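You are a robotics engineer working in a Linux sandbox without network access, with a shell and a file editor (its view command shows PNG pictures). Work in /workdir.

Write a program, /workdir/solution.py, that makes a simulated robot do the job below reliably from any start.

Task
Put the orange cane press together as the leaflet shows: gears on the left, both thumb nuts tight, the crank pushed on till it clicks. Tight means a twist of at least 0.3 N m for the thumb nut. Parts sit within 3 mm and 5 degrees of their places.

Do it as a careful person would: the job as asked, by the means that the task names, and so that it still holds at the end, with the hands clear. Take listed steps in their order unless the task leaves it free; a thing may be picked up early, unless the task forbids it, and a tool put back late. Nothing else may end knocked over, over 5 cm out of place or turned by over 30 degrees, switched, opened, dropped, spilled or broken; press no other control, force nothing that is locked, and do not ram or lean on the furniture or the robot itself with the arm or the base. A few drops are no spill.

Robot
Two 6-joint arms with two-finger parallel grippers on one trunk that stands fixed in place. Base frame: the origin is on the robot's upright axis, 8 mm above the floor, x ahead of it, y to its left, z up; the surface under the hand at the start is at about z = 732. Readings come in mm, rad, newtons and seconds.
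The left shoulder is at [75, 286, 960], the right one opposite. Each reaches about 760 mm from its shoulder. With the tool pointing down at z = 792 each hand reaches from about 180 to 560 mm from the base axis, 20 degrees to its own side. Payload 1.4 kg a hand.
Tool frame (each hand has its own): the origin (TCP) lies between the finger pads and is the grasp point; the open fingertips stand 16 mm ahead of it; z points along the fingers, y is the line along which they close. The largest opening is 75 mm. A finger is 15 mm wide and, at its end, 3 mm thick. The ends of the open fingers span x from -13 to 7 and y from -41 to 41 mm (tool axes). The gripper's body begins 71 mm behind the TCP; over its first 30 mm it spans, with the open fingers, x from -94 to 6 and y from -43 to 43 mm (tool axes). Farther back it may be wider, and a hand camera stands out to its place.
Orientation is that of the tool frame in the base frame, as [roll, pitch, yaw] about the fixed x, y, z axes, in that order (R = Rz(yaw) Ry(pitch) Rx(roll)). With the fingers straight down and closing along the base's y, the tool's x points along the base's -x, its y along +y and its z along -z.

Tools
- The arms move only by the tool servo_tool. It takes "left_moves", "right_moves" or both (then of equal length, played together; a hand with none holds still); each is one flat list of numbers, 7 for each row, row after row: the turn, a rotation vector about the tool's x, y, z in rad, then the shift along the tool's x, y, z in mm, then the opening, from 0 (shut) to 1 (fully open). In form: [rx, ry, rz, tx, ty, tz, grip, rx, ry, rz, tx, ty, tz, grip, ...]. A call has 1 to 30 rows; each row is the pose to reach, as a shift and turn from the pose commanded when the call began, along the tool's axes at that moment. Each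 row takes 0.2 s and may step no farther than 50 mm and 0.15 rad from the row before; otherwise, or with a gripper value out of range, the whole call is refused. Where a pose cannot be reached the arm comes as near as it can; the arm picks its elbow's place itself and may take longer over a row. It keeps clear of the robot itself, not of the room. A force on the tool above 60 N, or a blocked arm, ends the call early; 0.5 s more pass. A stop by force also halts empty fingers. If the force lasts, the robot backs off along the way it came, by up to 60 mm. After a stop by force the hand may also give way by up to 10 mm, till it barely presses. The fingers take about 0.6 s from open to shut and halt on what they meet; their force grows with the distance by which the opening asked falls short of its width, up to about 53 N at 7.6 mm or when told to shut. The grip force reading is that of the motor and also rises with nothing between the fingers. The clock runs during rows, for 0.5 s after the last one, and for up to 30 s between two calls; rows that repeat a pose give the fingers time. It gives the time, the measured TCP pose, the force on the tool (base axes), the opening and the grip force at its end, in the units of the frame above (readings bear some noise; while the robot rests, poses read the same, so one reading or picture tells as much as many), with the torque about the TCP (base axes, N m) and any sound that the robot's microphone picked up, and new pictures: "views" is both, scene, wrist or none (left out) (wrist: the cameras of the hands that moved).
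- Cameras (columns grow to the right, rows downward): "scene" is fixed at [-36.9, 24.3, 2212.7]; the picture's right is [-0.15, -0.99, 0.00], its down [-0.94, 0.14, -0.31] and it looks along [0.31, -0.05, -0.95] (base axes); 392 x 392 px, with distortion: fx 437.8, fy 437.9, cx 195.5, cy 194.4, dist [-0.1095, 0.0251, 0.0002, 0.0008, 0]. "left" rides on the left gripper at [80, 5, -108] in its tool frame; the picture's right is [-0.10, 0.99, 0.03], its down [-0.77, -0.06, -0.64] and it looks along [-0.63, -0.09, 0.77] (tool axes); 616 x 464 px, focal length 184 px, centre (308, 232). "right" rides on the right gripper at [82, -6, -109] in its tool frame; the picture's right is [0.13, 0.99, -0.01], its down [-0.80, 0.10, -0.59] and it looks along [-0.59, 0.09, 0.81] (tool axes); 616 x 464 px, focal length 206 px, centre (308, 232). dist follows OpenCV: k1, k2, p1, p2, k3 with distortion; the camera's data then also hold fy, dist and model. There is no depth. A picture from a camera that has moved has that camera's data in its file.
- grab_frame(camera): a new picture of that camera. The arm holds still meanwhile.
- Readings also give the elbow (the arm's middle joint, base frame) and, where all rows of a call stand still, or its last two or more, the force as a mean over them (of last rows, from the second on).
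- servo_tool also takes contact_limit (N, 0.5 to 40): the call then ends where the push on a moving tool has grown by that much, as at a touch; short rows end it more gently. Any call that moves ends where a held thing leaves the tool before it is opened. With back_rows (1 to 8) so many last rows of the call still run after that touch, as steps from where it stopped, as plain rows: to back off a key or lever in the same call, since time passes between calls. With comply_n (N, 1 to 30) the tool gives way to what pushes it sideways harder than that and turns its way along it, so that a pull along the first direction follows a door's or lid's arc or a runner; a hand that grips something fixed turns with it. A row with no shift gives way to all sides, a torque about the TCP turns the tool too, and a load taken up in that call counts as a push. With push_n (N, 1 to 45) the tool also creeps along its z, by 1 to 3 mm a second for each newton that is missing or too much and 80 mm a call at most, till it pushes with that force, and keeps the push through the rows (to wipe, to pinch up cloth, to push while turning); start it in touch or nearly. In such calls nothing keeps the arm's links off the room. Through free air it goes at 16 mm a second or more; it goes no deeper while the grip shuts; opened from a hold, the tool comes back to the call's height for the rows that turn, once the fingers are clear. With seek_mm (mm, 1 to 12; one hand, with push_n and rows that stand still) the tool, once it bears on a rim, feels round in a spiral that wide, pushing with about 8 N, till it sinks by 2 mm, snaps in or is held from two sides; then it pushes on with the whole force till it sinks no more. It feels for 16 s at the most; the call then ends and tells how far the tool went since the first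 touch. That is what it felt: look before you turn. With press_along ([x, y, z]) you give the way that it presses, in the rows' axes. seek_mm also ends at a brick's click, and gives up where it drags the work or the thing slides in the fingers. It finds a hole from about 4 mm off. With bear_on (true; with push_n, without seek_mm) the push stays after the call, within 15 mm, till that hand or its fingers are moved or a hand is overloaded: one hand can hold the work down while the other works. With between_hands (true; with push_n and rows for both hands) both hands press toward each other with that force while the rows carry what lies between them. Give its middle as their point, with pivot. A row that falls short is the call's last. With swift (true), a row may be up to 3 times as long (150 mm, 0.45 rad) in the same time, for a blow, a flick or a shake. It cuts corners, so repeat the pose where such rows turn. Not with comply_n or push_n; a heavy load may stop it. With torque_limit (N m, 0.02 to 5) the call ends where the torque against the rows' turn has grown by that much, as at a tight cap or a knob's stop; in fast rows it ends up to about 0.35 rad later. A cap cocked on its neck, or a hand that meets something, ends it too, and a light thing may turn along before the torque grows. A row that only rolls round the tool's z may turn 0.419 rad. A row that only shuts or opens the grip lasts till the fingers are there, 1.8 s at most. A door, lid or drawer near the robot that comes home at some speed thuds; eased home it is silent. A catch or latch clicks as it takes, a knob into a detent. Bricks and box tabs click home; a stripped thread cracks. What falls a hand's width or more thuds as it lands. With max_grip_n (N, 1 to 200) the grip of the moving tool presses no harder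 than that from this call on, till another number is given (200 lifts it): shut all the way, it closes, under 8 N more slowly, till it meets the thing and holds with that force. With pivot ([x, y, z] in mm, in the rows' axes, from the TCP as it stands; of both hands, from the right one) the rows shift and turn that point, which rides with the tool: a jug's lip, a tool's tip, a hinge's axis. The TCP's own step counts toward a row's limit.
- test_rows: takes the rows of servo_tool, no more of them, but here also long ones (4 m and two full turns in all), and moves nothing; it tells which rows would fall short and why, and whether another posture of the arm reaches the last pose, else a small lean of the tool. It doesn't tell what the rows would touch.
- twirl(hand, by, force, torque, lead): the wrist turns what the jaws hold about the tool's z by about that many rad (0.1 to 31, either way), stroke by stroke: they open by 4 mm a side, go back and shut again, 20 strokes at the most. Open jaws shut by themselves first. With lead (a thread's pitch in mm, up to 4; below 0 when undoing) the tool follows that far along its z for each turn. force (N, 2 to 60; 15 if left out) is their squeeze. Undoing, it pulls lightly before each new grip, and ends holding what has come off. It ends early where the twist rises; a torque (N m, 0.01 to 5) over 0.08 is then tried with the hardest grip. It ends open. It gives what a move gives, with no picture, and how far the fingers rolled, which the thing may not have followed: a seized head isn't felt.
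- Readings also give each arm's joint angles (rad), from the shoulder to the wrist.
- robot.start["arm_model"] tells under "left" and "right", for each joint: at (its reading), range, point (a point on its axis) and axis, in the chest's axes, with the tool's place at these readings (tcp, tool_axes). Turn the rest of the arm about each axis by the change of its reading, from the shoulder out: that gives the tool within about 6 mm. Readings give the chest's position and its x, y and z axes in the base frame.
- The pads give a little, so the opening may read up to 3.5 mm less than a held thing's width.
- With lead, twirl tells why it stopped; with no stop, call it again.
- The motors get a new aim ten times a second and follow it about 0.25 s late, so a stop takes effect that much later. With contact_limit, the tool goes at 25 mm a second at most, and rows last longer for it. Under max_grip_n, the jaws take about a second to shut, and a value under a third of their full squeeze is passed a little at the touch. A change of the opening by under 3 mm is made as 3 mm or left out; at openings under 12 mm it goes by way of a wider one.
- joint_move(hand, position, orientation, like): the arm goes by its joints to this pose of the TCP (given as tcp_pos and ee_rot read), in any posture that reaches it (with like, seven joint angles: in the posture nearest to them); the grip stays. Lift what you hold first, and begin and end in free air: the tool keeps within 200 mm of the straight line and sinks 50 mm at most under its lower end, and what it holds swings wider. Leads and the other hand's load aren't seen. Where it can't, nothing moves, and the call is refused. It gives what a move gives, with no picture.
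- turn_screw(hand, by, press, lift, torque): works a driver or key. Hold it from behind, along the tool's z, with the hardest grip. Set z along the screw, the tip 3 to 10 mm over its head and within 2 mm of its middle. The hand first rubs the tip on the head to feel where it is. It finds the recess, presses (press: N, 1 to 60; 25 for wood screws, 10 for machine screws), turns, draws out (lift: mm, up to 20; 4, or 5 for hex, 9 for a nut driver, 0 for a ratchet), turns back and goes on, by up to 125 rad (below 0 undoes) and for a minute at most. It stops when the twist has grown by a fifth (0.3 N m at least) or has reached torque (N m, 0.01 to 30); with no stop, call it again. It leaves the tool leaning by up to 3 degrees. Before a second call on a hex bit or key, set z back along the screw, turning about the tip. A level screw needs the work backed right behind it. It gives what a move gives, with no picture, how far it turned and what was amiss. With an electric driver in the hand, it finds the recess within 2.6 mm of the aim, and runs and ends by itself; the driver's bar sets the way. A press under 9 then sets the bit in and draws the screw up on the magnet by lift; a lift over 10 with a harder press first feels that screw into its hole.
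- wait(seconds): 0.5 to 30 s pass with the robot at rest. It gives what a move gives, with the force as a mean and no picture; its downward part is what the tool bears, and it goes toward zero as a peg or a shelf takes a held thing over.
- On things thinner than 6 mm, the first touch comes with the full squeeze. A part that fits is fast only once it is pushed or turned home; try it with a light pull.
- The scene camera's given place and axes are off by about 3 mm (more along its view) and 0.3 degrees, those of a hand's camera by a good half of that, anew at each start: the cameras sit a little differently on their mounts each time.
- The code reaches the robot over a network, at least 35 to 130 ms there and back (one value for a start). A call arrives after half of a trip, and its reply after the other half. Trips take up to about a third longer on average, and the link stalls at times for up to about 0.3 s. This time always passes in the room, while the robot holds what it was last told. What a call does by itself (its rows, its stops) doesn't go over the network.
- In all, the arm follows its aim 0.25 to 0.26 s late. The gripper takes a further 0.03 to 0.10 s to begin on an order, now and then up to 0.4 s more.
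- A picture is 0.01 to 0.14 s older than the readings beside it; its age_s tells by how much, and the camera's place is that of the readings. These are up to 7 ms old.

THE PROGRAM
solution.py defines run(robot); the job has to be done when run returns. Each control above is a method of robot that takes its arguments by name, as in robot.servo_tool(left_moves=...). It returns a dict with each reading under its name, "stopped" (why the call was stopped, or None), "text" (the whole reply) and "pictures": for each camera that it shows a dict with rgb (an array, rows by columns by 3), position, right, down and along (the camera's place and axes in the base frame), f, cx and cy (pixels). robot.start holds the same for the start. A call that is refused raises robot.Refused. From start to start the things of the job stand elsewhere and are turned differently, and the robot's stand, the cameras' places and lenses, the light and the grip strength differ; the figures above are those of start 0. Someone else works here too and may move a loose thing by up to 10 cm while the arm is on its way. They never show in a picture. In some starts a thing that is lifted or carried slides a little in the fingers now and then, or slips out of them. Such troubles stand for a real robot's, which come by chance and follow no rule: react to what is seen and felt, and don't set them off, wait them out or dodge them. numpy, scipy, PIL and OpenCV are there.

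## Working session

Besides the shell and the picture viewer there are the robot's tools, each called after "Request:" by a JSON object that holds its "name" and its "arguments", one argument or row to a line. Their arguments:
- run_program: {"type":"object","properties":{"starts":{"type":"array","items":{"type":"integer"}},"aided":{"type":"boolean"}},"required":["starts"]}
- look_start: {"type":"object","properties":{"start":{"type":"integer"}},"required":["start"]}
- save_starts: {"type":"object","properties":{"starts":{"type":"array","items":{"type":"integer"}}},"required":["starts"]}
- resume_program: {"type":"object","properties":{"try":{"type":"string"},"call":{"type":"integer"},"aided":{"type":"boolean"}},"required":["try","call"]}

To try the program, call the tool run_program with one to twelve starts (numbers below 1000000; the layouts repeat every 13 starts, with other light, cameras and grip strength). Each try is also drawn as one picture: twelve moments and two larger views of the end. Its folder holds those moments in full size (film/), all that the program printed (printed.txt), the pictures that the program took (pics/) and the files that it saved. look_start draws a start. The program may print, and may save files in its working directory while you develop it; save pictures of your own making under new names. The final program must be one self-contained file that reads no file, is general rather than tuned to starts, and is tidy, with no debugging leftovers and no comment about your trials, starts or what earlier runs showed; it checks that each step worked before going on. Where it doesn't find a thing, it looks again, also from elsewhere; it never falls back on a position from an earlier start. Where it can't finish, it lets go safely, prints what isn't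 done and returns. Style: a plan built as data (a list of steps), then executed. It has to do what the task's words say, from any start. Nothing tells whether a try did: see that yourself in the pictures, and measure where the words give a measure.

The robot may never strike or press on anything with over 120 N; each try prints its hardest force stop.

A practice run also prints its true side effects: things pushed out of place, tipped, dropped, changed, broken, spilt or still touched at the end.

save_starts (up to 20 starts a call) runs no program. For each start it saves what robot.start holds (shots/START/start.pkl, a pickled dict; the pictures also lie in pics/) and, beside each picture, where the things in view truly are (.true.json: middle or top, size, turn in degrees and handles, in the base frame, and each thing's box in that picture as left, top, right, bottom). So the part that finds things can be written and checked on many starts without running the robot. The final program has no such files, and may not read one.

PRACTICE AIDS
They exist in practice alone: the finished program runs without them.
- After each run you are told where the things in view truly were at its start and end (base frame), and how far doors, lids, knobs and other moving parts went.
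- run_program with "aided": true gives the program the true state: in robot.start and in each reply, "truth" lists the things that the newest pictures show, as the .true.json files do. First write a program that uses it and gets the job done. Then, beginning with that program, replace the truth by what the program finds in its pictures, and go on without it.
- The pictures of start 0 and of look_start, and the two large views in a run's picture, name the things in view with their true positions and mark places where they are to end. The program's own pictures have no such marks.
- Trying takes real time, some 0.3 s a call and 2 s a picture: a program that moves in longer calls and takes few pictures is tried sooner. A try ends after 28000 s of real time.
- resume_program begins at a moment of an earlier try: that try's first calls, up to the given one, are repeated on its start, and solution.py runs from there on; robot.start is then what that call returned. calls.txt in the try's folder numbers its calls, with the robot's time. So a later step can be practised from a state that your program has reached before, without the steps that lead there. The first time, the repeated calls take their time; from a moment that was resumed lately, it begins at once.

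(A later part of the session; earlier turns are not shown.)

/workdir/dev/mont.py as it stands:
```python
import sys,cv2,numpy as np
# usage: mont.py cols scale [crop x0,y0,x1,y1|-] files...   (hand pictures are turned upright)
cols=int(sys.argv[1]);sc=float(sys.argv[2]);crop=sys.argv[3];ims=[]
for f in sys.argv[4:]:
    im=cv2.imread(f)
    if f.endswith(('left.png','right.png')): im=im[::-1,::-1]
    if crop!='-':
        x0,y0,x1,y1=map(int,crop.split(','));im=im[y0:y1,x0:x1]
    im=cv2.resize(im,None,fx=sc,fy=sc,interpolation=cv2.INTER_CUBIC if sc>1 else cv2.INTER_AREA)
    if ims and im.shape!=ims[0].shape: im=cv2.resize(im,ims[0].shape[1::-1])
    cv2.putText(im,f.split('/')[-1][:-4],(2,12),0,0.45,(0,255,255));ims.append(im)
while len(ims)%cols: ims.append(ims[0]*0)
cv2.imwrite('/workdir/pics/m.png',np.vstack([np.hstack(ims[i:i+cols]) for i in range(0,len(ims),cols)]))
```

Request:
{"name": "run_program", "arguments": {
  "starts": [507,508,509,510,511,512]
}}

```text
start 507: the program ran to its end; ended at 1858 s after 926 calls; force stops 0; side effects: none; picture: runs/065_start507/film.png
truly, at the start (base frame, mm): juice pan middle [320.0, -429.0, 743.0], turned 139.0 degrees; brass bearing middle [380.0, 180.0, 742.0], turned 132.0 degrees; brass bearing middle [427.0, 296.0, 742.0], turned -20.0 degrees; white bearing middle [366.0, 323.0, 754.0], turned -145.0 degrees; white bearing middle [362.0, -39.0, 754.0], turned 85.0 degrees; black bearing middle [561.0, 227.0, 748.0], turned 171.0 degrees; black bearing middle [480.0, -15.0, 748.0], turned 160.0 degrees; green gear roller middle [488.0, -415.0, 764.0], turned -178.0 degrees; blue gear roller middle [561.0, -435.0, 764.0], turned 180.0 degrees; top plate middle [637.0, -24.0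, 746.0], turned 148.0 degrees; thumb nut middle [347.0, -132.0, 740.0], turned -89.0 degrees; thumb nut middle [291.0, -102.0, 740.0], turned 36.0 degrees; press crank middle [333.0, 48.0, 743.0], turned 126.0 degrees; roller rest middle [525.0, -425.0, 741.0], turned -95.0 degrees
truly, at the end (base frame, mm): juice pan middle [458.0, -155.0, 755.0], turned -92.0 degrees; brass bearing middle [455.0, -210.0, 787.0], turned 88.0 degrees; white bearing middle [455.0, -209.0, 819.0], turned 88.0 degrees; white bearing middle [458.0, -98.0, 819.0], turned 88.0 degrees; black bearing middle [455.0, -210.0, 858.0], turned 88.0 degrees; black bearing middle [458.0, -98.0, 858.0], turned -91.0 degrees; green gear roller middle [456.0, -149.0, 797.0], turned 178.0 degrees; blue gear roller middle [456.0, -161.0, 841.0], turned -2.0 degrees; top plate middle [457.0, -153.0, 890.0], turned 88.0 degrees; thumb nut middle [430.0, -98.0, 891.0], turned 156.0 degrees; thumb nut middle [482.0, -211.0, 891.0], turned 94.0 degrees; press crank middle [452.0, -275.0, 805.0], turned 175.0 degrees
The press is put together.

start 508: the program ran to its end; ended at 1721 s after 840 calls; force stops 0; side effects: none; picture: runs/065_start508/film.png
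truly, at the start (base frame, mm): juice pan middle [687.0, -39.0, 761.0], turned 59.0 degrees; brass bearing middle [438.0, -263.0, 760.0], turned 131.0 degrees; brass bearing middle [354.0, -107.0, 760.0], turned 117.0 degrees; white bearing middle [315.0, -192.0, 772.0], turned -103.0 degrees; white bearing middle [444.0, 3.0, 772.0], turned 156.0 degrees; black bearing middle [418.0, 110.0, 766.0], turned 58.0 degrees; black bearing middle [520.0, 134.0, 766.0], turned 23.0 degrees; green gear roller middle [510.0, -335.0, 783.0], turned -98.0 degrees; blue gear roller middle [585.0, -341.0, 783.0], turned -116.0 degrees; top plate middle [377.0, -363.0, 764.0], turned -143.0 degrees; thumb nut middle [426.0, 183.0, 758.0], turned 3.0 degrees; thumb nut middle [585.0, 121.0, 758.0], turned 59.0 degrees; press crank middle [326.0, 65.0, 761.0], turned 160.0 degrees; roller rest middle [547.0, -338.0, 759.0], turned -84.0 degrees; press leaflet middle [838.0, -381.0, 882.0], turned -70.0 degrees
truly, at the end (base frame, mm): juice pan middle [475.0, -136.0, 772.0], turned 97.0 degrees; brass bearing middle [478.0, -192.0, 804.0], turned 94.0 degrees; white bearing middle [479.0, -192.0, 837.0], turned -86.0 degrees; black bearing middle [479.0, -192.0, 875.0], turned -86.0 degrees; green gear roller middle [473.0, -129.0, 814.0], turned -176.0 degrees; blue gear roller middle [475.0, -144.0, 859.0], turned 4.0 degrees; top plate middle [475.0, -135.0, 907.0], turned 94.0 degrees; thumb nut middle [506.0, -190.0, 908.0], turned 125.0 degrees; thumb nut middle [443.0, -83.0, 908.0], turned -166.0 degrees; press crank middle [484.0, -257.0, 822.0], turned 8.0 degrees
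juice pan: the juice pan did not sit right
left brass bearing: the brass bearing is not where it was
The press is put together.

start 509: the program ran to its end; ended at 2464 s after 613 calls; force stops 0; side effects: none; picture: runs/065_start509/film.png
truly, at the start (base frame, mm): juice pan middle [382.0, -407.0, 744.0], turned -108.0 degrees; brass bearing middle [415.0, -296.0, 743.0], turned 163.0 degrees; brass bearing middle [495.0, 137.0, 743.0], turned 4.0 degrees; white bearing middle [374.0, 272.0, 756.0], turned -101.0 degrees; white bearing middle [528.0, 73.0, 756.0], turned -174.0 degrees; black bearing middle [348.0, -71.0, 749.0], turned -141.0 degrees; black bearing middle [564.0, 244.0, 749.0], turned 117.0 degrees; green gear roller middle [534.0, -355.0, 765.0], turned -161.0 degrees; blue gear roller middle [605.0, -374.0, 765.0], turned -160.0 degrees; top plate middle [672.0, -69.0, 747.0], turned 17.0 degrees; thumb nut middle [403.0, -140.0, 741.0], turned 49.0 degrees; thumb nut middle [392.0, 197.0, 741.0], turned -55.0 degrees; press crank middle [383.0, 66.0, 744.0], turned 33.0 degrees; roller rest middle [569.0, -364.0, 740.0], turned -95.0 degrees
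truly, at the end (base frame, mm): juice pan middle [498.0, -153.0, 757.0], turned -96.0 degrees; black bearing middle [502.0, -91.0, 867.0], turned -96.0 degrees; black bearing middle [489.0, -211.0, 867.0], turned 84.0 degrees; green gear roller middle [496.0, -144.0, 802.0], turned 174.0 degrees; blue gear roller middle [495.0, -156.0, 850.0], turned -6.0 degrees; top plate middle [673.0, -49.0, 747.0], turned 17.0 degrees; thumb nut middle [403.0, -140.0, 741.0], turned 49.0 degrees; thumb nut middle [392.0, 197.0, 741.0], turned -55.0 degrees; press crank middle [383.0, 66.0, 744.0], turned 33.0 degrees
top plate: the top plate is not where it was
Not done: top plate, left thumb nut, right thumb nut, crank

start 510: the program ran to its end; ended at 1762 s after 849 calls; force stops 0; side effects: none; picture: runs/065_start510/film.png
truly, at the start (base frame, mm): juice pan middle [394.0, -353.0, 749.0], turned -89.0 degrees; brass bearing middle [683.0, 176.0, 748.0], turned 147.0 degrees; brass bearing middle [315.0, 195.0, 748.0], turned -114.0 degrees; white bearing middle [499.0, 360.0, 760.0], turned 79.0 degrees; white bearing middle [393.0, 287.0, 760.0], turned -175.0 degrees; black bearing middle [621.0, 315.0, 754.0], turned -108.0 degrees; black bearing middle [400.0, 215.0, 754.0], turned -39.0 degrees; green gear roller middle [542.0, -333.0, 770.0], turned -68.0 degrees; blue gear roller middle [596.0, -289.0, 770.0], turned -52.0 degrees; top plate middle [524.0, 78.0, 752.0], turned -25.0 degrees; thumb nut middle [342.0, -91.0, 745.0], turned 83.0 degrees; thumb nut middle [384.0, -185.0, 745.0], turned 97.0 degrees; press crank middle [331.0, 56.0, 749.0], turned 37.0 degrees; roller rest middle [569.0, -311.0, 745.0], turned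 -39.0 degrees; press leaflet middle [840.0, -264.0, 870.0], turned -89.0 degrees
truly, at the end (base frame, mm): juice pan middle [468.0, -94.0, 760.0], turned -87.0 degrees; brass bearing middle [469.0, -150.0, 793.0], turned 93.0 degrees; brass bearing middle [463.0, -36.0, 793.0], turned -87.0 degrees; white bearing middle [469.0, -151.0, 826.0], turned -87.0 degrees; white bearing middle [463.0, -37.0, 826.0], turned -87.0 degrees; black bearing middle [469.0, -151.0, 866.0], turned 93.0 degrees; green gear roller middle [467.0, -88.0, 803.0], turned 3.0 degrees; blue gear roller middle [467.0, -102.0, 849.0], turned 3.0 degrees; top plate middle [465.0, -94.0, 898.0], turned -87.0 degrees; thumb nut middle [498.0, -149.0, 900.0], turned 101.0 degrees; thumb nut middle [435.0, -38.0, 900.0], turned 153.0 degrees; press crank middle [473.0, -219.0, 811.0], turned 6.0 degrees
The press is put together.

start 511: the program ran to its end; ended at 1510 s after 742 calls; force stops 0; side effects: none; picture: runs/065_start511/film.png
truly, at the start (base frame, mm): juice pan middle [250.0, 247.0, 751.0], turned -103.0 degrees; brass bearing middle [562.0, 362.0, 750.0], turned -164.0 degrees; brass bearing middle [245.0, -30.0, 750.0], turned 150.0 degrees; white bearing middle [459.0, 44.0, 762.0], turned -64.0 degrees; white bearing middle [475.0, 311.0, 762.0], turned 11.0 degrees; black bearing middle [370.0, 389.0, 756.0], turned -112.0 degrees; black bearing middle [437.0, 242.0, 756.0], turned -43.0 degrees; green gear roller middle [361.0, -184.0, 771.0], turned -90.0 degrees; blue gear roller middle [432.0, -172.0, 771.0], turned -104.0 degrees; top plate middle [588.0, 159.0, 754.0], turned -86.0 degrees; thumb nut middle [233.0, 161.0, 748.0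], turned -133.0 degrees; thumb nut middle [215.0, 37.0, 748.0], turned -88.0 degrees; press crank middle [226.0, -142.0, 751.0], turned -178.0 degrees; roller rest middle [396.0, -178.0, 749.0], turned -70.0 degrees; press leaflet middle [684.0, -200.0, 873.0], turned -85.0 degrees
truly, at the end (base frame, mm): juice pan middle [356.0, 59.0, 762.0], turned 89.0 degrees; brass bearing middle [353.0, 4.0, 793.0], turned -91.0 degrees; white bearing middle [355.0, 113.0, 826.0], turned -91.0 degrees; white bearing middle [353.0, 4.0, 826.0], turned 89.0 degrees; black bearing middle [353.0, 4.0, 863.0], turned -91.0 degrees; black bearing middle [355.0, 113.0, 863.0], turned -91.0 degrees; green gear roller middle [355.0, 64.0, 803.0], turned 179.0 degrees; blue gear roller middle [354.0, 53.0, 847.0], turned -1.0 degrees; top plate middle [355.0, 60.0, 894.0], turned -91.0 degrees; thumb nut middle [380.0, 4.0, 895.0], turned -10.0 degrees; thumb nut middle [328.0, 114.0, 895.0], turned 171.0 degrees; press crank middle [352.0, -59.0, 811.0], turned 44.0 degrees
The press is put together.

start 512: the program ran to its end; ended at 2032 s after 958 calls; force stops 0; side effects: none; picture: runs/065_start512/film.png
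truly, at the start (base frame, mm): juice pan middle [380.0, 173.0, 756.0], turned 179.0 degrees; brass bearing middle [378.0, 307.0, 755.0], turned -67.0 degrees; brass bearing middle [283.0, 176.0, 755.0], turned 161.0 degrees; white bearing middle [367.0, 365.0, 768.0], turned 174.0 degrees; white bearing middle [711.0, 255.0, 768.0], turned -74.0 degrees; black bearing middle [478.0, 282.0, 761.0], turned 88.0 degrees; black bearing middle [297.0, 262.0, 761.0], turned 5.0 degrees; green gear roller middle [558.0, -261.0, 779.0], turned -43.0 degrees; blue gear roller middle [619.0, -219.0, 779.0], turned -48.0 degrees; top plate middle [636.0, 133.0, 759.0], turned 65.0 degrees; thumb nut middle [353.0, 18.0, 753.0], turned 94.0 degrees; thumb nut middle [315.0, -142.0, 753.0], turned -105.0 degrees; press crank middle [370.0, -266.0, 756.0], turned 170.0 degrees; roller rest middle [588.0, -240.0, 753.0], turned -44.0 degrees; press leaflet middle [831.0, -233.0, 876.0], turned -79.0 degrees
truly, at the end (base frame, mm): juice pan middle [482.0, -39.0, 769.0], turned 91.0 degrees; brass bearing middle [482.0, -100.0, 803.0], turned -89.0 degrees; white bearing middle [482.0, -100.0, 839.0], turned 91.0 degrees; black bearing middle [482.0, -99.0, 880.0], turned -89.0 degrees; green gear roller middle [480.0, -33.0, 814.0], turned -179.0 degrees; blue gear roller middle [481.0, -47.0, 862.0], turned 1.0 degrees; top plate middle [481.0, -38.0, 914.0], turned 91.0 degrees; thumb nut middle [449.0, 21.0, 916.0], turned -150.0 degrees; thumb nut middle [512.0, -99.0, 916.0], turned -47.0 degrees; press crank middle [483.0, -171.0, 823.0], turned -180.0 degrees
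juice pan: the juice pan did not sit right
juice pan: the juice pan did not sit right
juice pan: the juice pan did not sit right
right white bearing: the white bearing is not where it was
The press is put together.
```

View /workdir/runs/065_start509/film.png

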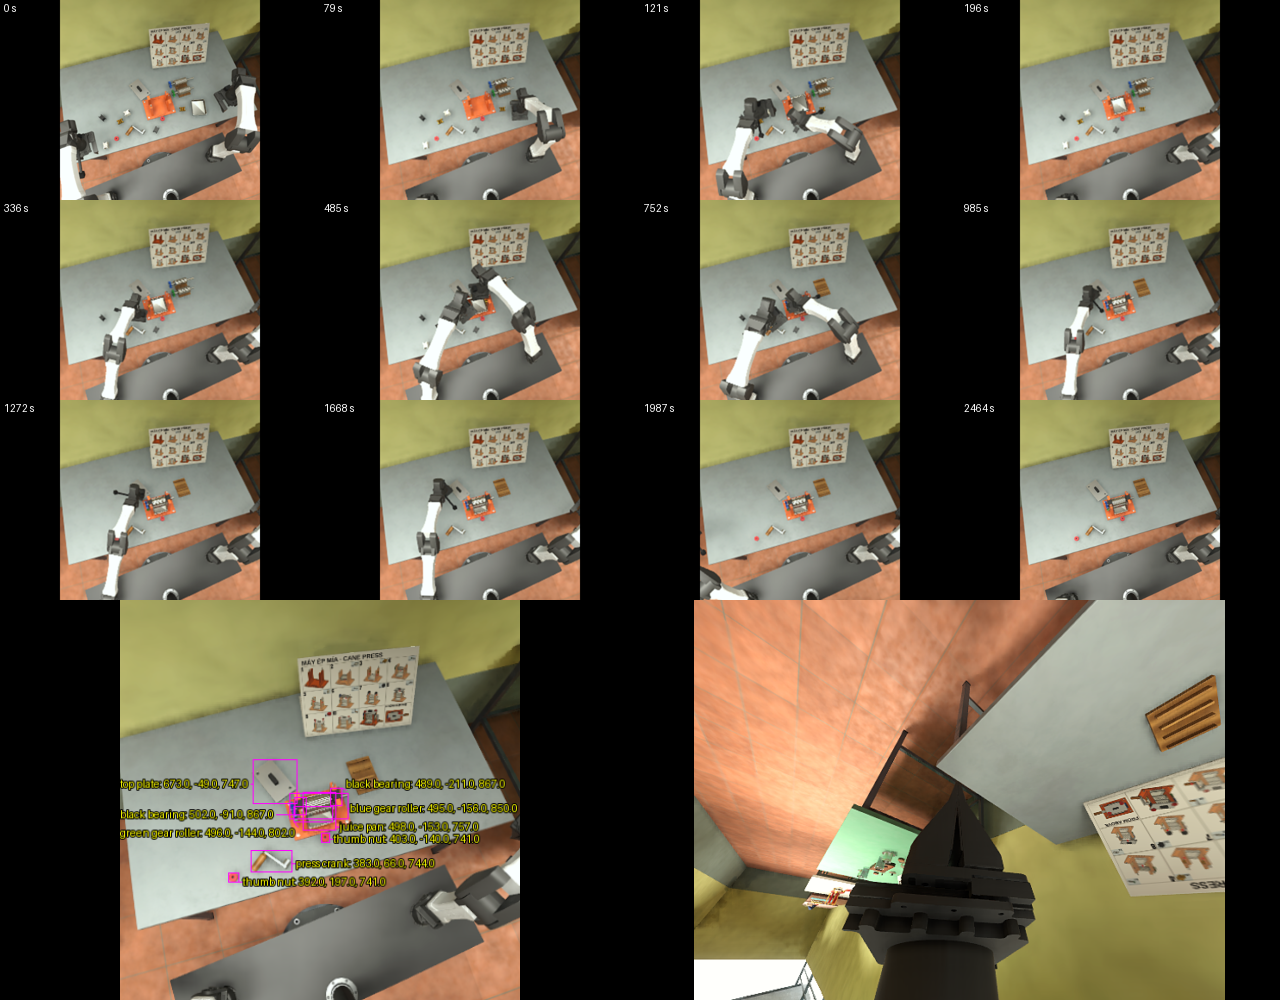

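```bash
cd /workdir; tail -150 runs/065_start509/calls.txt | cut -c1-70 | awk '{printf "%s | ", $0} NR%3==0{print ""}'; ls runs/065_start509/pics | tail -80 | grep png | tr '\n' ' '; wc -l src/*
```

```text
464 1422.4 s grab_frame | 465 1426.1 s servo_tool | 466 1432.5 s servo_tool | 
467 1434.6 s servo_tool | 468 1434.7 s grab_frame | 469 1471.3 s servo_tool | 
470 1473.3 s servo_tool | 471 1473.4 s grab_frame | 472 1476.9 s servo_tool | 
473 1483.3 s servo_tool | 474 1485.4 s servo_tool | 475 1485.5 s grab_frame | 
476 1522.1 s servo_tool | 477 1523.6 s servo_tool | 478 1523.7 s grab_frame | 
479 1527.7 s servo_tool | 480 1534.1 s servo_tool | 481 1536.1 s servo_tool | 
482 1536.3 s grab_frame | 483 1570.9 s servo_tool | 484 1571.0 s grab_frame | 
485 1574.3 s servo_tool | 486 1580.5 s servo_tool | 487 1582.6 s servo_tool | 
488 1582.7 s grab_frame | 489 1619.3 s servo_tool | 490 1619.4 s grab_frame | 
491 1622.7 s servo_tool | 492 1629.0 s servo_tool | 493 1631.0 s servo_tool | 
494 1631.1 s grab_frame | 495 1667.7 s servo_tool | 496 1669.7 s servo_tool | 
497 1669.8 s grab_frame | 498 1673.0 s servo_tool | 499 1679.3 s servo_tool | 
500 1681.3 s servo_tool | 501 1681.4 s grab_frame | 502 1717.0 s servo_tool | 
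503 1717.2 s grab_frame | 504 1720.5 s servo_tool | 505 1726.7 s servo_tool | 
506 1728.7 s servo_tool | 507 1728.8 s grab_frame | 508 1762.9 s servo_tool | 
509 1763.0 s grab_frame | 510 1766.3 s servo_tool | 511 1772.5 s servo_tool | 
512 1774.5 s servo_tool | 513 1774.6 s grab_frame | 514 1782.2 s servo_tool | 
515 1784.3 s servo_tool | 516 1784.4 s grab_frame | 517 1821.2 s servo_tool | 
518 1827.6 s servo_tool | 519 1827.7 s grab_frame | 520 1831.1 s servo_tool | 
521 1834.1 s servo_tool | 522 1835.9 s servo_tool | 523 1836.0 s grab_frame | 
524 1872.7 s servo_tool | 525 1879.3 s servo_tool | 526 1882.1 s servo_tool | 
527 1888.9 s servo_tool | 528 1889.8 s servo_tool | 529 1889.9 s grab_frame | 
530 1893.1 s servo_tool | 531 1899.5 s servo_tool | 532 1901.6 s servo_tool | 
533 1901.7 s grab_frame | 534 1937.7 s servo_tool | 535 1938.0 s grab_frame | 
536 1941.5 s servo_tool | 537 1947.9 s servo_tool | 538 1949.9 s servo_tool | 
539 1950.0 s grab_frame | 540 1986.7 s servo_tool | 541 1993.3 s servo_tool | 
542 1994.9 s servo_tool | 543 2001.7 s servo_tool | 544 2008.3 s servo_tool | 
545 2010.9 s servo_tool | 546 2011.0 s grab_frame | 547 2014.1 s servo_tool | 
548 2018.9 s servo_tool | 549 2020.8 s servo_tool | 550 2020.9 s grab_frame | 
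551 2057.5 s servo_tool | 552 2064.1 s servo_tool | 553 2067.4 s servo_tool | 
554 2074.4 s servo_tool | 555 2081.1 s servo_tool | 556 2083.7 s servo_tool | 
557 2083.9 s grab_frame | 558 2087.1 s servo_tool | 559 2093.5 s servo_tool | 
560 2095.5 s servo_tool | 561 2095.7 s grab_frame | 562 2132.3 s servo_tool | 
563 2134.9 s servo_tool | 564 2135.0 s grab_frame | 565 2137.8 s servo_tool | 
566 2142.5 s servo_tool | 567 2144.5 s servo_tool | 568 2144.6 s grab_frame | 
569 2179.0 s servo_tool | 570 2179.2 s grab_frame | 571 2182.6 s servo_tool | 
572 2187.3 s servo_tool | 573 2189.5 s servo_tool | 574 2189.6 s grab_frame | 
575 2224.8 s servo_tool | 576 2224.9 s grab_frame | 577 2228.1 s servo_tool | 
578 2232.8 s servo_tool | 579 2234.8 s servo_tool | 580 2234.9 s grab_frame | 
581 2271.6 s servo_tool | 582 2273.4 s servo_tool | 583 2273.5 s grab_frame | 
584 2276.7 s servo_tool | 585 2281.4 s servo_tool | 586 2283.4 s servo_tool | 
587 2283.5 s grab_frame | 588 2316.8 s servo_tool | 589 2316.9 s grab_frame | 
590 2319.9 s servo_tool | 591 2324.5 s servo_tool | 592 2326.5 s servo_tool | 
593 2326.6 s grab_frame | 594 2360.7 s servo_tool | 595 2360.8 s grab_frame | 
596 2364.4 s servo_tool | 597 2369.1 s servo_tool | 598 2371.1 s servo_tool | 
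599 2371.2 s grab_frame | 600 2407.8 s servo_tool | 601 2414.4 s servo_tool | 
602 2416.5 s servo_tool | 603 2423.2 s servo_tool | 604 2429.9 s servo_tool | 
605 2433.9 s servo_tool | 606 2434.0 s grab_frame | 607 2437.1 s servo_tool | 
608 2443.4 s servo_tool | 609 2445.3 s servo_tool | 610 2445.4 s grab_frame | 
611 2452.7 s servo_tool | 612 2459.3 s servo_tool | 613 2463.7 s servo_tool | 
521_left.png 525_left.png 529_left.png 532_left.png 536_left.png 539_left.png 543_left.png 545_left.png 549_left.png 553_left.png 557_left.png 559_left.png 563_left.png 566_left.png 570_left.png 573_left.png 576_right.png 580_right.png 587_left.png 591_left.png 593_left.png 597_left.png 605_right.png 609_right.png 616_left.png 621_left.png 624_left.png 628_left.png 630_left.png 634_left.png 637_left.png 641_left.png 644_left.png 648_left.png 650_left.png 654_left.png 657_left.png 661_left.png 668_right.png 672_right.png    181 src/p1_geometry.py
   208 src/p2_shapes.py
   227 src/p3_vision.py
   103 src/p4_things.py
   209 src/p5_filter.py
   350 src/p6_world.py
   194 src/p7_hand.py
   370 src/p8_planner.py
   558 src/p9_work.py
  2400 total
```

```bash
cd /workdir; sed -n 385,464p runs/065_start509/calls.txt | cut -c1-70 | awk '{printf "%s | ", $0} NR%4==0{print ""}'; ls runs/065_start509/pics | grep png | tail -75 | head -40 | tr '\n' ' '; cd dev; python3 mont.py 2 1 - ../runs/065_start509/pics/{521,529,536}_left.png ../runs/065_start509/pics/576_right.png
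```

```text
385 910.3 s servo_tool | 386 911.3 s servo_tool | 387 911.5 s grab_frame | 388 911.8 s grab_frame | 
389 913.9 s servo_tool | 390 914.0 s grab_frame | 391 914.4 s grab_frame | 392 916.1 s servo_tool | 
393 917.3 s servo_tool | 394 918.5 s servo_tool | 395 921.0 s servo_tool | 396 923.1 s servo_tool | 
397 924.5 s servo_tool | 398 927.0 s servo_tool | 399 933.9 s servo_tool | 400 934.9 s servo_tool | 
401 938.2 s servo_tool | 402 938.4 s grab_frame | 403 973.1 s servo_tool | 404 979.9 s servo_tool | 
405 980.7 s servo_tool | 406 980.8 s grab_frame | 407 984.7 s servo_tool | 408 991.2 s servo_tool | 
409 993.4 s servo_tool | 410 993.5 s grab_frame | 411 1027.8 s servo_tool | 412 1030.7 s servo_tool | 
413 1030.8 s grab_frame | 414 1034.3 s servo_tool | 415 1040.7 s servo_tool | 416 1042.8 s servo_tool | 
417 1042.9 s grab_frame | 418 1076.5 s servo_tool | 419 1076.6 s grab_frame | 420 1080.2 s servo_tool | 
421 1086.7 s servo_tool | 422 1088.9 s servo_tool | 423 1089.0 s grab_frame | 424 1125.4 s servo_tool | 
425 1125.5 s grab_frame | 426 1128.4 s servo_tool | 427 1134.8 s servo_tool | 428 1136.9 s servo_tool | 
429 1137.0 s grab_frame | 430 1173.6 s servo_tool | 431 1174.4 s servo_tool | 432 1174.5 s grab_frame | 
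433 1178.3 s servo_tool | 434 1184.7 s servo_tool | 435 1186.8 s servo_tool | 436 1186.9 s grab_frame | 
437 1223.5 s servo_tool | 438 1224.3 s servo_tool | 439 1224.5 s grab_frame | 440 1227.6 s servo_tool | 
441 1234.1 s servo_tool | 442 1236.1 s servo_tool | 443 1236.2 s grab_frame | 444 1272.4 s servo_tool | 
445 1272.5 s grab_frame | 446 1276.3 s servo_tool | 447 1282.7 s servo_tool | 448 1284.7 s servo_tool | 
449 1284.8 s grab_frame | 450 1321.6 s servo_tool | 451 1325.4 s servo_tool | 452 1325.6 s grab_frame | 
453 1328.8 s servo_tool | 454 1335.2 s servo_tool | 455 1337.2 s servo_tool | 456 1337.3 s grab_frame | 
457 1373.8 s servo_tool | 458 1373.9 s grab_frame | 459 1377.1 s servo_tool | 460 1383.5 s servo_tool | 
461 1385.6 s servo_tool | 462 1385.7 s grab_frame | 463 1422.3 s servo_tool | 464 1422.4 s grab_frame | 
375_right.png 381_left.png 382_right.png 384_left.png 385_right.png 395_right.png 399_left.png 407_left.png 410_left.png 419_right.png 428_right.png 433_left.png 434_right.png 436_left.png 437_right.png 449_right.png 453_left.png 458_left.png 461_left.png 466_left.png 468_left.png 472_left.png 475_left.png 479_left.png 482_left.png 487_left.png 490_left.png 494_left.png 497_left.png 501_left.png 504_left.png 508_left.png 511_left.png 515_left.png 517_left.png 521_left.png 525_left.png 529_left.png 532_left.png 536_left.png 
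```

```bash
cd /workdir; cat src/p6_world.py
```

```text
# ------------------------------------------------------------------------------------ the world

UNSEEN, FAINT, LIKELY, FAIR, SURE = -1.0, 0.2, 0.36, 0.4, 0.55
NO_DOUBT = -40
CELL = 4
AREA_X, AREA_Y = np.meshgrid(np.arange(120, 1040, CELL), np.arange(-700, 700, CELL), indexing="ij")
TABLE_MIDDLE = dark_shape(50, box((260, 760), 480, (-1, 0)))


def overall(ratings):
    return np.mean([rating for rating in ratings if rating > UNSEEN] or UNSEEN)


def depth_in(region):
    """How far each cell lies inside the region."""
    return CELL * cv2.distanceTransform(region.astype(np.uint8), cv2.DIST_L2, 5)


def around(T, radius):
    return np.hypot(AREA_X - T[0, 3], AREA_Y - T[1, 3]) < radius


def cell(points):
    """Column and row of points in the maps of the table."""
    return (points[..., 1::-1] - (AREA_Y[0, 0], AREA_X[0, 0])) / CELL


def stencil(points):
    """A filter that answers where the plan of these points is filled and its surroundings are not."""
    half = int(np.abs(points[:, :2]).max() / CELL) + 7
    cells = np.round(points[:, 1::-1] / CELL).astype(np.int32) + half
    filled = np.zeros((2 * half + 1,) * 2)
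    filled[cells[:, 1], cells[:, 0]] = 1
    around = np.abs(depth_in(1 - cv2.fillConvexPoly(0 * filled, cv2.convexHull(cells), 1)) - 14) < 7
    return filled / filled.sum() - 0.8 * around / around.sum()


class World:
    """All that is known of the table, the things on it and the arms.

    The map `odds` tells where parts are likely to lie, and `trust` is lowered where the pictures have misled or may do so.
    """

    def __init__(self, belief, arms, scene_picture):
        self.belief, self.arms = belief, arms
        self.table = Table(belief)
        self.size = belief.add([1.0], spread(0.04))
        self.scene_camera = belief.add(camera_pose(scene_picture), twist_spread((2.5, 2.5, 5), 0.3 * DEG))
        self.things, self.frame = [], None
        self.table_top = np.ones(AREA_X.shape, np.uint8)
        self.odds, self.trust = np.ones(AREA_X.shape), np.ones(AREA_X.shape)

    @property
    def scale(self):
        return self.size.value[0]

    def sized(self, T, power=1):
        """A pose of the design at the size of this press."""
        return scaling(self.scale**power) @ T @ scaling(self.scale**-power)

    def resize(self, kind):
        return scaling(self.scale if kind.scaled else 1)

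    def body(self, thing):
        return thing.pose() @ self.resize(thing.kind)

    def scene_view(self, picture):
        stances = [(arm, arm.q, arm.width) for arm in self.arms]

        def blockers():
            return [(SHELF, np.eye(4), 5)] + [(shape, T, 10) for arm, q, width in stances for shape, T in arm.bodies(q, width)]

        return self.coloured(View(picture, lambda: self.scene_camera.value, [self.scene_camera], blockers))

    def hand_view(self, arm, picture):
        return self.coloured(arm.view(picture))

    def coloured(self, view):
        view.learn_colours(view.cover([(TABLE_MIDDLE, self.table.pose())]) & self.open_pixels(view))
        return view

    def open_pixels(self, view):
        """The pixels that neither the robot nor a known thing fills."""
        bodies = [body[:2] for body in view.blockers()] + [(thing.kind.bulk, self.body(thing)) for thing in self.things]
        return 1 - cv2.dilate(view.cover(bodies), np.ones((3, 3)))

    def blockers(self, view, subject):
        """What may hide the subject, as (shape, pose in the camera, margin)."""
        things = [(thing.kind.shape, self.body(thing), 0.3) for thing in self.things if thing is not subject]
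        return [(shape, inv(view.pose()) @ T, margin) for shape, T, margin in view.blockers() + things]

    def observe(self, view, thing, least=LIKELY):
        """Fits a thing to a view and gives the fit's rating. Learns from the fit if it is at least that good."""
        def in_camera():
            return inv(view.pose()) @ thing.pose()

        shape, C, resize, bodies = thing.kind.shape, in_camera(), scaling(self.scale), self.blockers(view, thing)
        outline = Outline(view, shape, C @ resize, bodies, 250)
        if outline.share(C @ resize) < 0.12:
            return UNSEEN
        slope = self.belief.slope(lambda: np.r_[untwist(inv(C) @ in_camera()), math.log(self.scale)],
                                  view.unknowns + thing.unknowns() + [self.size])
        prior = slope @ self.belief.covariance @ slope.T + spread([0.1 + 0.15 / outline.pixels_per_mm] * 3,
                                                                  [0.15 / shape.radius] * 3, 0.3 / shape.radius / outline.pixels_per_mm)
        rough = search(lambda v, mm: outline.rate(C @ twist(v) @ resize, blur_for(mm * outline.pixels_per_mm)),
                       prior[:6, :6], shape.radius)
        edges = Outline(view, shape, C @ twist(rough) @ resize, bodies, 900).edges * np.array([self.scale] * 2 + [1] * 3)[:, None]
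        if len(edges) < 12:
            return UNSEEN
        change, posterior = fit_edges(view, edges, C, np.r_[rough, 0], prior)
        fitted = C @ twist(change[:6]) @ scaling(self.scale * (1 + change[6]))
        outline = Outline(view, shape, fitted, bodies, 400)
        if change @ inv(prior) @ change > 60 or not outline.share(fitted):
            return 0.0
        rating = outline.verdict(fitted, shaded=thing.carrier in self.arms)
        if rating >= least:
            self.belief.learn(slope, prior, change, posterior)
        return rating

    def slid(self, views, thing, slack):
        """The twist of a thing, within about the slack, that suits all the views together."""
        outlines, poses = [], [inv(view.pose()) @ thing.pose() for view in views]
        for view, C in zip(views, poses):
            outlines.append(Outline(view, thing.kind.shape, C @ scaling(self.scale), self.blockers(view, thing), 200))

        def rate(twists, mm):
            return sum(outline.rate(C @ twist(twists) @ scaling(self.scale), blur_for(mm * outline.pixels_per_mm))
                       for outline, C in zip(outlines, poses))

        return twist(search(rate, slack, thing.kind.shape.radius, 500))

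    def best_fit(self, views, thing, allow, always=0):
        """Fits a thing after allowing for multiples of some error; a larger one has to pay by a better rating.

        Those over `always` are tried only in doubt. Tells whether any fit was good.
        """
        start, best, found = self.belief.state(), -np.inf, None
        for multiple, price in ((0, 0.0), (8, 0.035), (18, 0.07)):
            if multiple <= always or UNSEEN < best < SURE:
                self.belief.restore(start)
                allow(multiple)
                ratings = [self.observe(view, thing, FAIR) for view in views]
                if overall(ratings) - price > best:
                    best, found = overall(ratings) - price, self.belief.state() if max(ratings) >= FAIR else None
        self.belief.restore(found or start)
        return found is not None

    def track(self, views, thing, slack):
        """Fits a thing that may have slid."""
        def allow(multiple):
            if multiple:
                thing.place.value = thing.place.value @ self.slid(views, thing, multiple**2 * slack)
            self.belief.loosen(thing.place, (9 if multiple else 1) * slack)

        return self.best_fit(views, thing, allow, 8)

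    def case_for_flip(self, view, thing):
        """How many pixels of edge speak for a thing being the other way up, going by the edges that only one way shows."""
        pixels, gains = [], []
        for flip in (thing.kind.flip, np.eye(4)):
            C = inv(view.pose()) @ self.body(thing) @ flip
            outline = Outline(view, thing.kind.shape, C, self.blockers(view, thing), 5000)
            if not outline.share(C):
                return 0.0
            uv, hits = outline.hits(C)
            pixels.append(uv)
            gains.append((hits - 0.25) * outline.edge_weights * outline.length)
        apart = norm(pixels[0][:, None] - pixels[1]) > 2.5
        return gains[0] @ apart.all(1) - gains[1] @ apart.all(0)

    def proves_flipped(self, view, thing):
        """Adds a view to the doubt about which way up a thing is. Tells whether it is now taken to be the other way."""
        if thing.kind.flip is None:
            return False
        doubt = thing.doubt + self.case_for_flip(view, thing)
        thing.doubt = max(-abs(doubt), NO_DOUBT)
        if doubt > 0:
            flip = self.sized(thing.kind.flip)
            place = thing.place.value @ flip
            if thing.carrier is self.table:
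                place[2, 3] -= apply(place, self.scale * thing.kind.shape.corners)[:, 2].min()
                self.belief.reset(thing.place, place, self.lying(place))
            else:
                thing.home, thing.grip = thing.home @ flip, flip @ thing.grip
                self.belief.reset(thing.place, place, twist_spread(1.5, 0.03))
        return doubt > 0

    def take_bearings(self, view, arm):
        """Learns where an arm is from how its camera sees the frame."""
        self.best_fit([view], self.frame, lambda multiple: self.belief.loosen(arm.offsets, spread([0.06 * DEG * multiple] * 6)))

    def top_view(self, views, masks, colour, height):
        """How much the views agree that the colour is there, for each cell at a height over the table."""
        cells = np.dstack([AREA_X, AREA_Y, np.full(AREA_X.shape, height)])
        total, count = 0.0, 0.3
        for view, mask in zip(views, masks):
            points = apply(inv(view.pose()) @ self.table.pose(), cells)
            uv = view.project(points)
            seen = sample(mask, uv) * (points[..., 2] > 50)
            total += seen * (1 - view.colour("table", uv) if colour == "other" else 1 + view.colour(colour, uv)) / 2
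            count += seen
        return total / count

    def find_table_top(self, views):
        """The table top is its large patches of grey with the gaps closed; the leaflet hides a far corner.

        Its dim parts may be missed, so parts are looked for beyond it too.
        """
        grey = self.top_view(views, [self.open_pixels(view) for view in views], "table", 0) > 0.45
        grey = cv2.morphologyEx(grey.astype(np.uint8), cv2.MORPH_OPEN, np.ones((7, 7)))
        _, patches = cv2.connectedComponents(grey)
        sizes = grey * np.bincount(patches.ravel())[patches]
        near = patches[(depth_in(sizes < sizes.max()) < 160) & (sizes > (100 / CELL)**2)]
        grey = np.isin(patches, near).astype(np.uint8)
        hull = cv2.fillConvexPoly(0 * grey, cv2.convexHull(cv2.findNonZero(grey)), 1)
        far = AREA_X > origin(self.frame.pose())[0]
        self.table_top = hull & (~far | (depth_in(depth_in(1 - grey) < 150) > 160))
        in_reach = np.any([around(shift(*arm_base(side)), 820) for side in SIDES], 0) & (far | (hull > 0))
        self.odds = in_reach * np.where(depth_in(self.table_top) < 25, 0.65, 1)
        leaflet = self.discover(views, LEAFLET, (depth_in(1 - self.table_top) > 40) & far)
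        if leaflet:
            self.trust[depth_in(1 - self.footprint(leaflet)) < 45] *= 0.7

    def footprint(self, thing):
        corners = cell(apply(self.body(thing), thing.kind.bulk.corners)).round().astype(np.int32)
        return cv2.fillConvexPoly(np.zeros(AREA_X.shape, np.uint8), cv2.convexHull(corners), 1)

    def likely_places(self, views, masks, kind, trust, rests):
        """(merit, trust, pose) of the places at which the plan of a thing matches the top views, best first."""
        found = []
        for rest in map(self.sized, rests):
            shape, T = kind.shape, rest @ self.resize(kind)
            points, _, colours = shape.faces
            layers = [("other", shape.skin)] + [(name, points[colours == name]) for name in np.setdiff1d(colours, PLAIN)]
            layers = [(name, apply(T, points)[apply(T, points)[:, 2] < 60]) for name, points in layers]
            tops = [self.top_view(views, masks, name, points[:, 2].mean()) for name, points in layers]
            for yaw in np.arange(0, max(kind.period, 0.1), 15 * DEG) - kind.period / 2:
                merit = (trust > 0) * np.mean([cv2.filter2D(top, -1, stencil(apply(turn("z", yaw), points)))
                                               for top, (_, points) in zip(tops, layers)], 0)
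                peaks = trust * merit * (merit == cv2.dilate(merit, np.ones((13, 13))))
                for i in zip(*np.unravel_index(np.argpartition(-peaks, 4, axis=None)[:4], peaks.shape)):
                    if peaks[i] > 0:
                        found.append((merit[i], trust[i], shift(AREA_X[i], AREA_Y[i]) @ turn("z", yaw) @ rest))
        return sorted(found, key=lambda place: -place[0] * place[1])

    def sightings(self, views, masks, kind, T):
        """(outline, pose in the camera, weight) for each view that should show a thing at the pose T on the table."""
        shape, seen = kind.shape, []
        for view, mask in zip(views, masks):
            C = inv(view.pose()) @ self.table.pose() @ T @ self.resize(kind)
            middle = apply(C, [shape.centre])
            if middle[0, 2] > 50 and (shape.radius > 150 or view.contains(view.project(middle))[0]):
                outline = Outline(view, shape, C, (), 100, mask)
                seen.append((outline, C, min(1, 2 * outline.pixels_per_mm)))
        whole = 0.3 + sum(weight * (0.25 + 0.75 * outline.share(C)) for outline, C, weight in seen)
        return [(outline, C, weight / whole) for outline, C, weight in seen]

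    def rater(self, views, masks, kind, T):
        """A function that rates twists of the pose T, about the table's axes, in all views."""
        seen, rest = self.sightings(views, masks, kind, T), shift(*-origin(T)) @ T @ self.resize(kind)

        def rate(twists, mm):
            return sum((weight * outline.rate(C @ inv(rest) @ twist(twists) @ rest, blur_for(mm * outline.pixels_per_mm))
                        for outline, C, weight in seen), np.zeros(len(twists)))

        return rate

    def best_place(self, views, kind, trust, rests):
        """The rating and the pose of what looks most like a thing of this kind that isn't known yet.

        Faint edges count as well if they fit closely, as a white thing in glare shows no others.
        The rating is weighed with the map of trust; it is below 0 if there is not even a faint likeness.
        """
        masks = [self.open_pixels(view) for view in views]
        slack = 3 + 0.04 * kind.shape.radius
        best, place = -np.inf, None
        for count, (merit, trusted, T) in enumerate(self.likely_places(views, masks, kind, trust, rests)):
            if count >= (20 if best > SURE else 80):
                break
            T = displaced(T, search(self.rater(views, masks, kind, T), spread(slack, slack, 0, 0, 0, 0.1), kind.shape.radius, 60))
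            seen = [(outline, C, weight) for outline, C, weight in self.sightings(views, masks, kind, T) if outline.share(C)]
            bold = sum(weight * outline.rate(C[None], 1)[0] for outline, C, weight in seen)
            faint = sum(weight * outline.share(C) * outline.verdict(C) for outline, C, weight in seen)
            rating = merit / 2 + max(bold, 1.6 * faint - 0.2)
            rating = trusted * rating if rating > FAINT else rating - FAINT
            if rating > best:
                best, place = rating, T
        return best, place

    def discover(self, views, kind, trust, least=0, rests=None):
        rating, place = self.best_place(views, kind, trust, rests or kind.rests)
        if rating <= least:
            return None
        self.things.append(Thing(kind, self.table, self.belief.add(place, self.lying(place))))
        return self.things[-1]

    def locate(self, views, thing, places, covariance):
        """Fits a thing to the views at each of these places and keeps the best one; the first is favoured."""
        def tried(place, least=np.inf):
            self.belief.reset(thing.place, place, covariance(place))
            return overall([self.observe(view, thing, least) for view in views])

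        ratings = [tried(place) + 0.06 * (k == 0) for k, place in enumerate(places)]
        return tried(places[np.argmax(ratings) if max(ratings) >= LIKELY else 0], LIKELY)

    def confirm(self, view, thing):
        """Looks for a thing at its place and, if in doubt, around it. Gives the rating of the better find."""
        kind, old = thing.kind, thing.place.value
        self.belief.loosen(thing.place, self.lying(old, 3, 0.08))
        rating = UNSEEN if thing.has_fallen else self.observe(view, thing, SURE)
        if rating < SURE:
            self.things.remove(thing)
            places = [self.best_place([view], kind, around(old, 130), [rest])[1] for rest in kind.rests + kind.falls]
            self.things.append(thing)
            rating = self.locate([view], thing, [old] + [place for place in places if place is not None], self.lying)
            thing.doubt *= round(old[:3, 2] @ thing.place.value[:3, 2])
        if rating >= LIKELY:
            self.proves_flipped(view, thing)
        return rating

    def loose_things(self):
        return [thing for thing in self.things if thing.kind.grips and thing.carrier is self.table]

    def distrust(self, T, factor):
        self.trust[around(T, 30)] *= factor

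    def forget(self, thing):
        self.things.remove(thing)
        self.belief.remove(thing.place)

    def hand_over(self, thing, carrier, place, covariance):
        thing.carrier = carrier
        self.belief.reset(thing.place, place, covariance)

    def find(self, kind):
        return [thing for thing in self.things if thing.kind is kind]

    def find_rest(self, views):
        """The rollers hide most of their rest, so it is looked for beside each of them."""
        masks = [self.open_pixels(view) for view in views]
        places = [roller.place.value @ shift(side * REST_SPACING, 0, -roller.place.value[2, 3])
                  for roller in self.find(GREEN) + self.find(BLUE) for side in (-1, 1)]
        if places:
            place = max(places, key=lambda T: self.rater(views, masks, REST, T)(np.zeros((1, 6)), 8)[0])
            self.things.append(Thing(REST, self.table, self.belief.add(place, self.lying(place))))

    @staticmethod
    def lying(T, mm=5.0, rad=0.12):
        """Covariance of a thing that lies on the table at about the pose T."""
        return twist_spread((mm, mm, mm * (0.04 + 0.006 * T[2, 3])), (rad / 40, rad / 40, rad), inv(T) @ shift(*origin(T)))
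```

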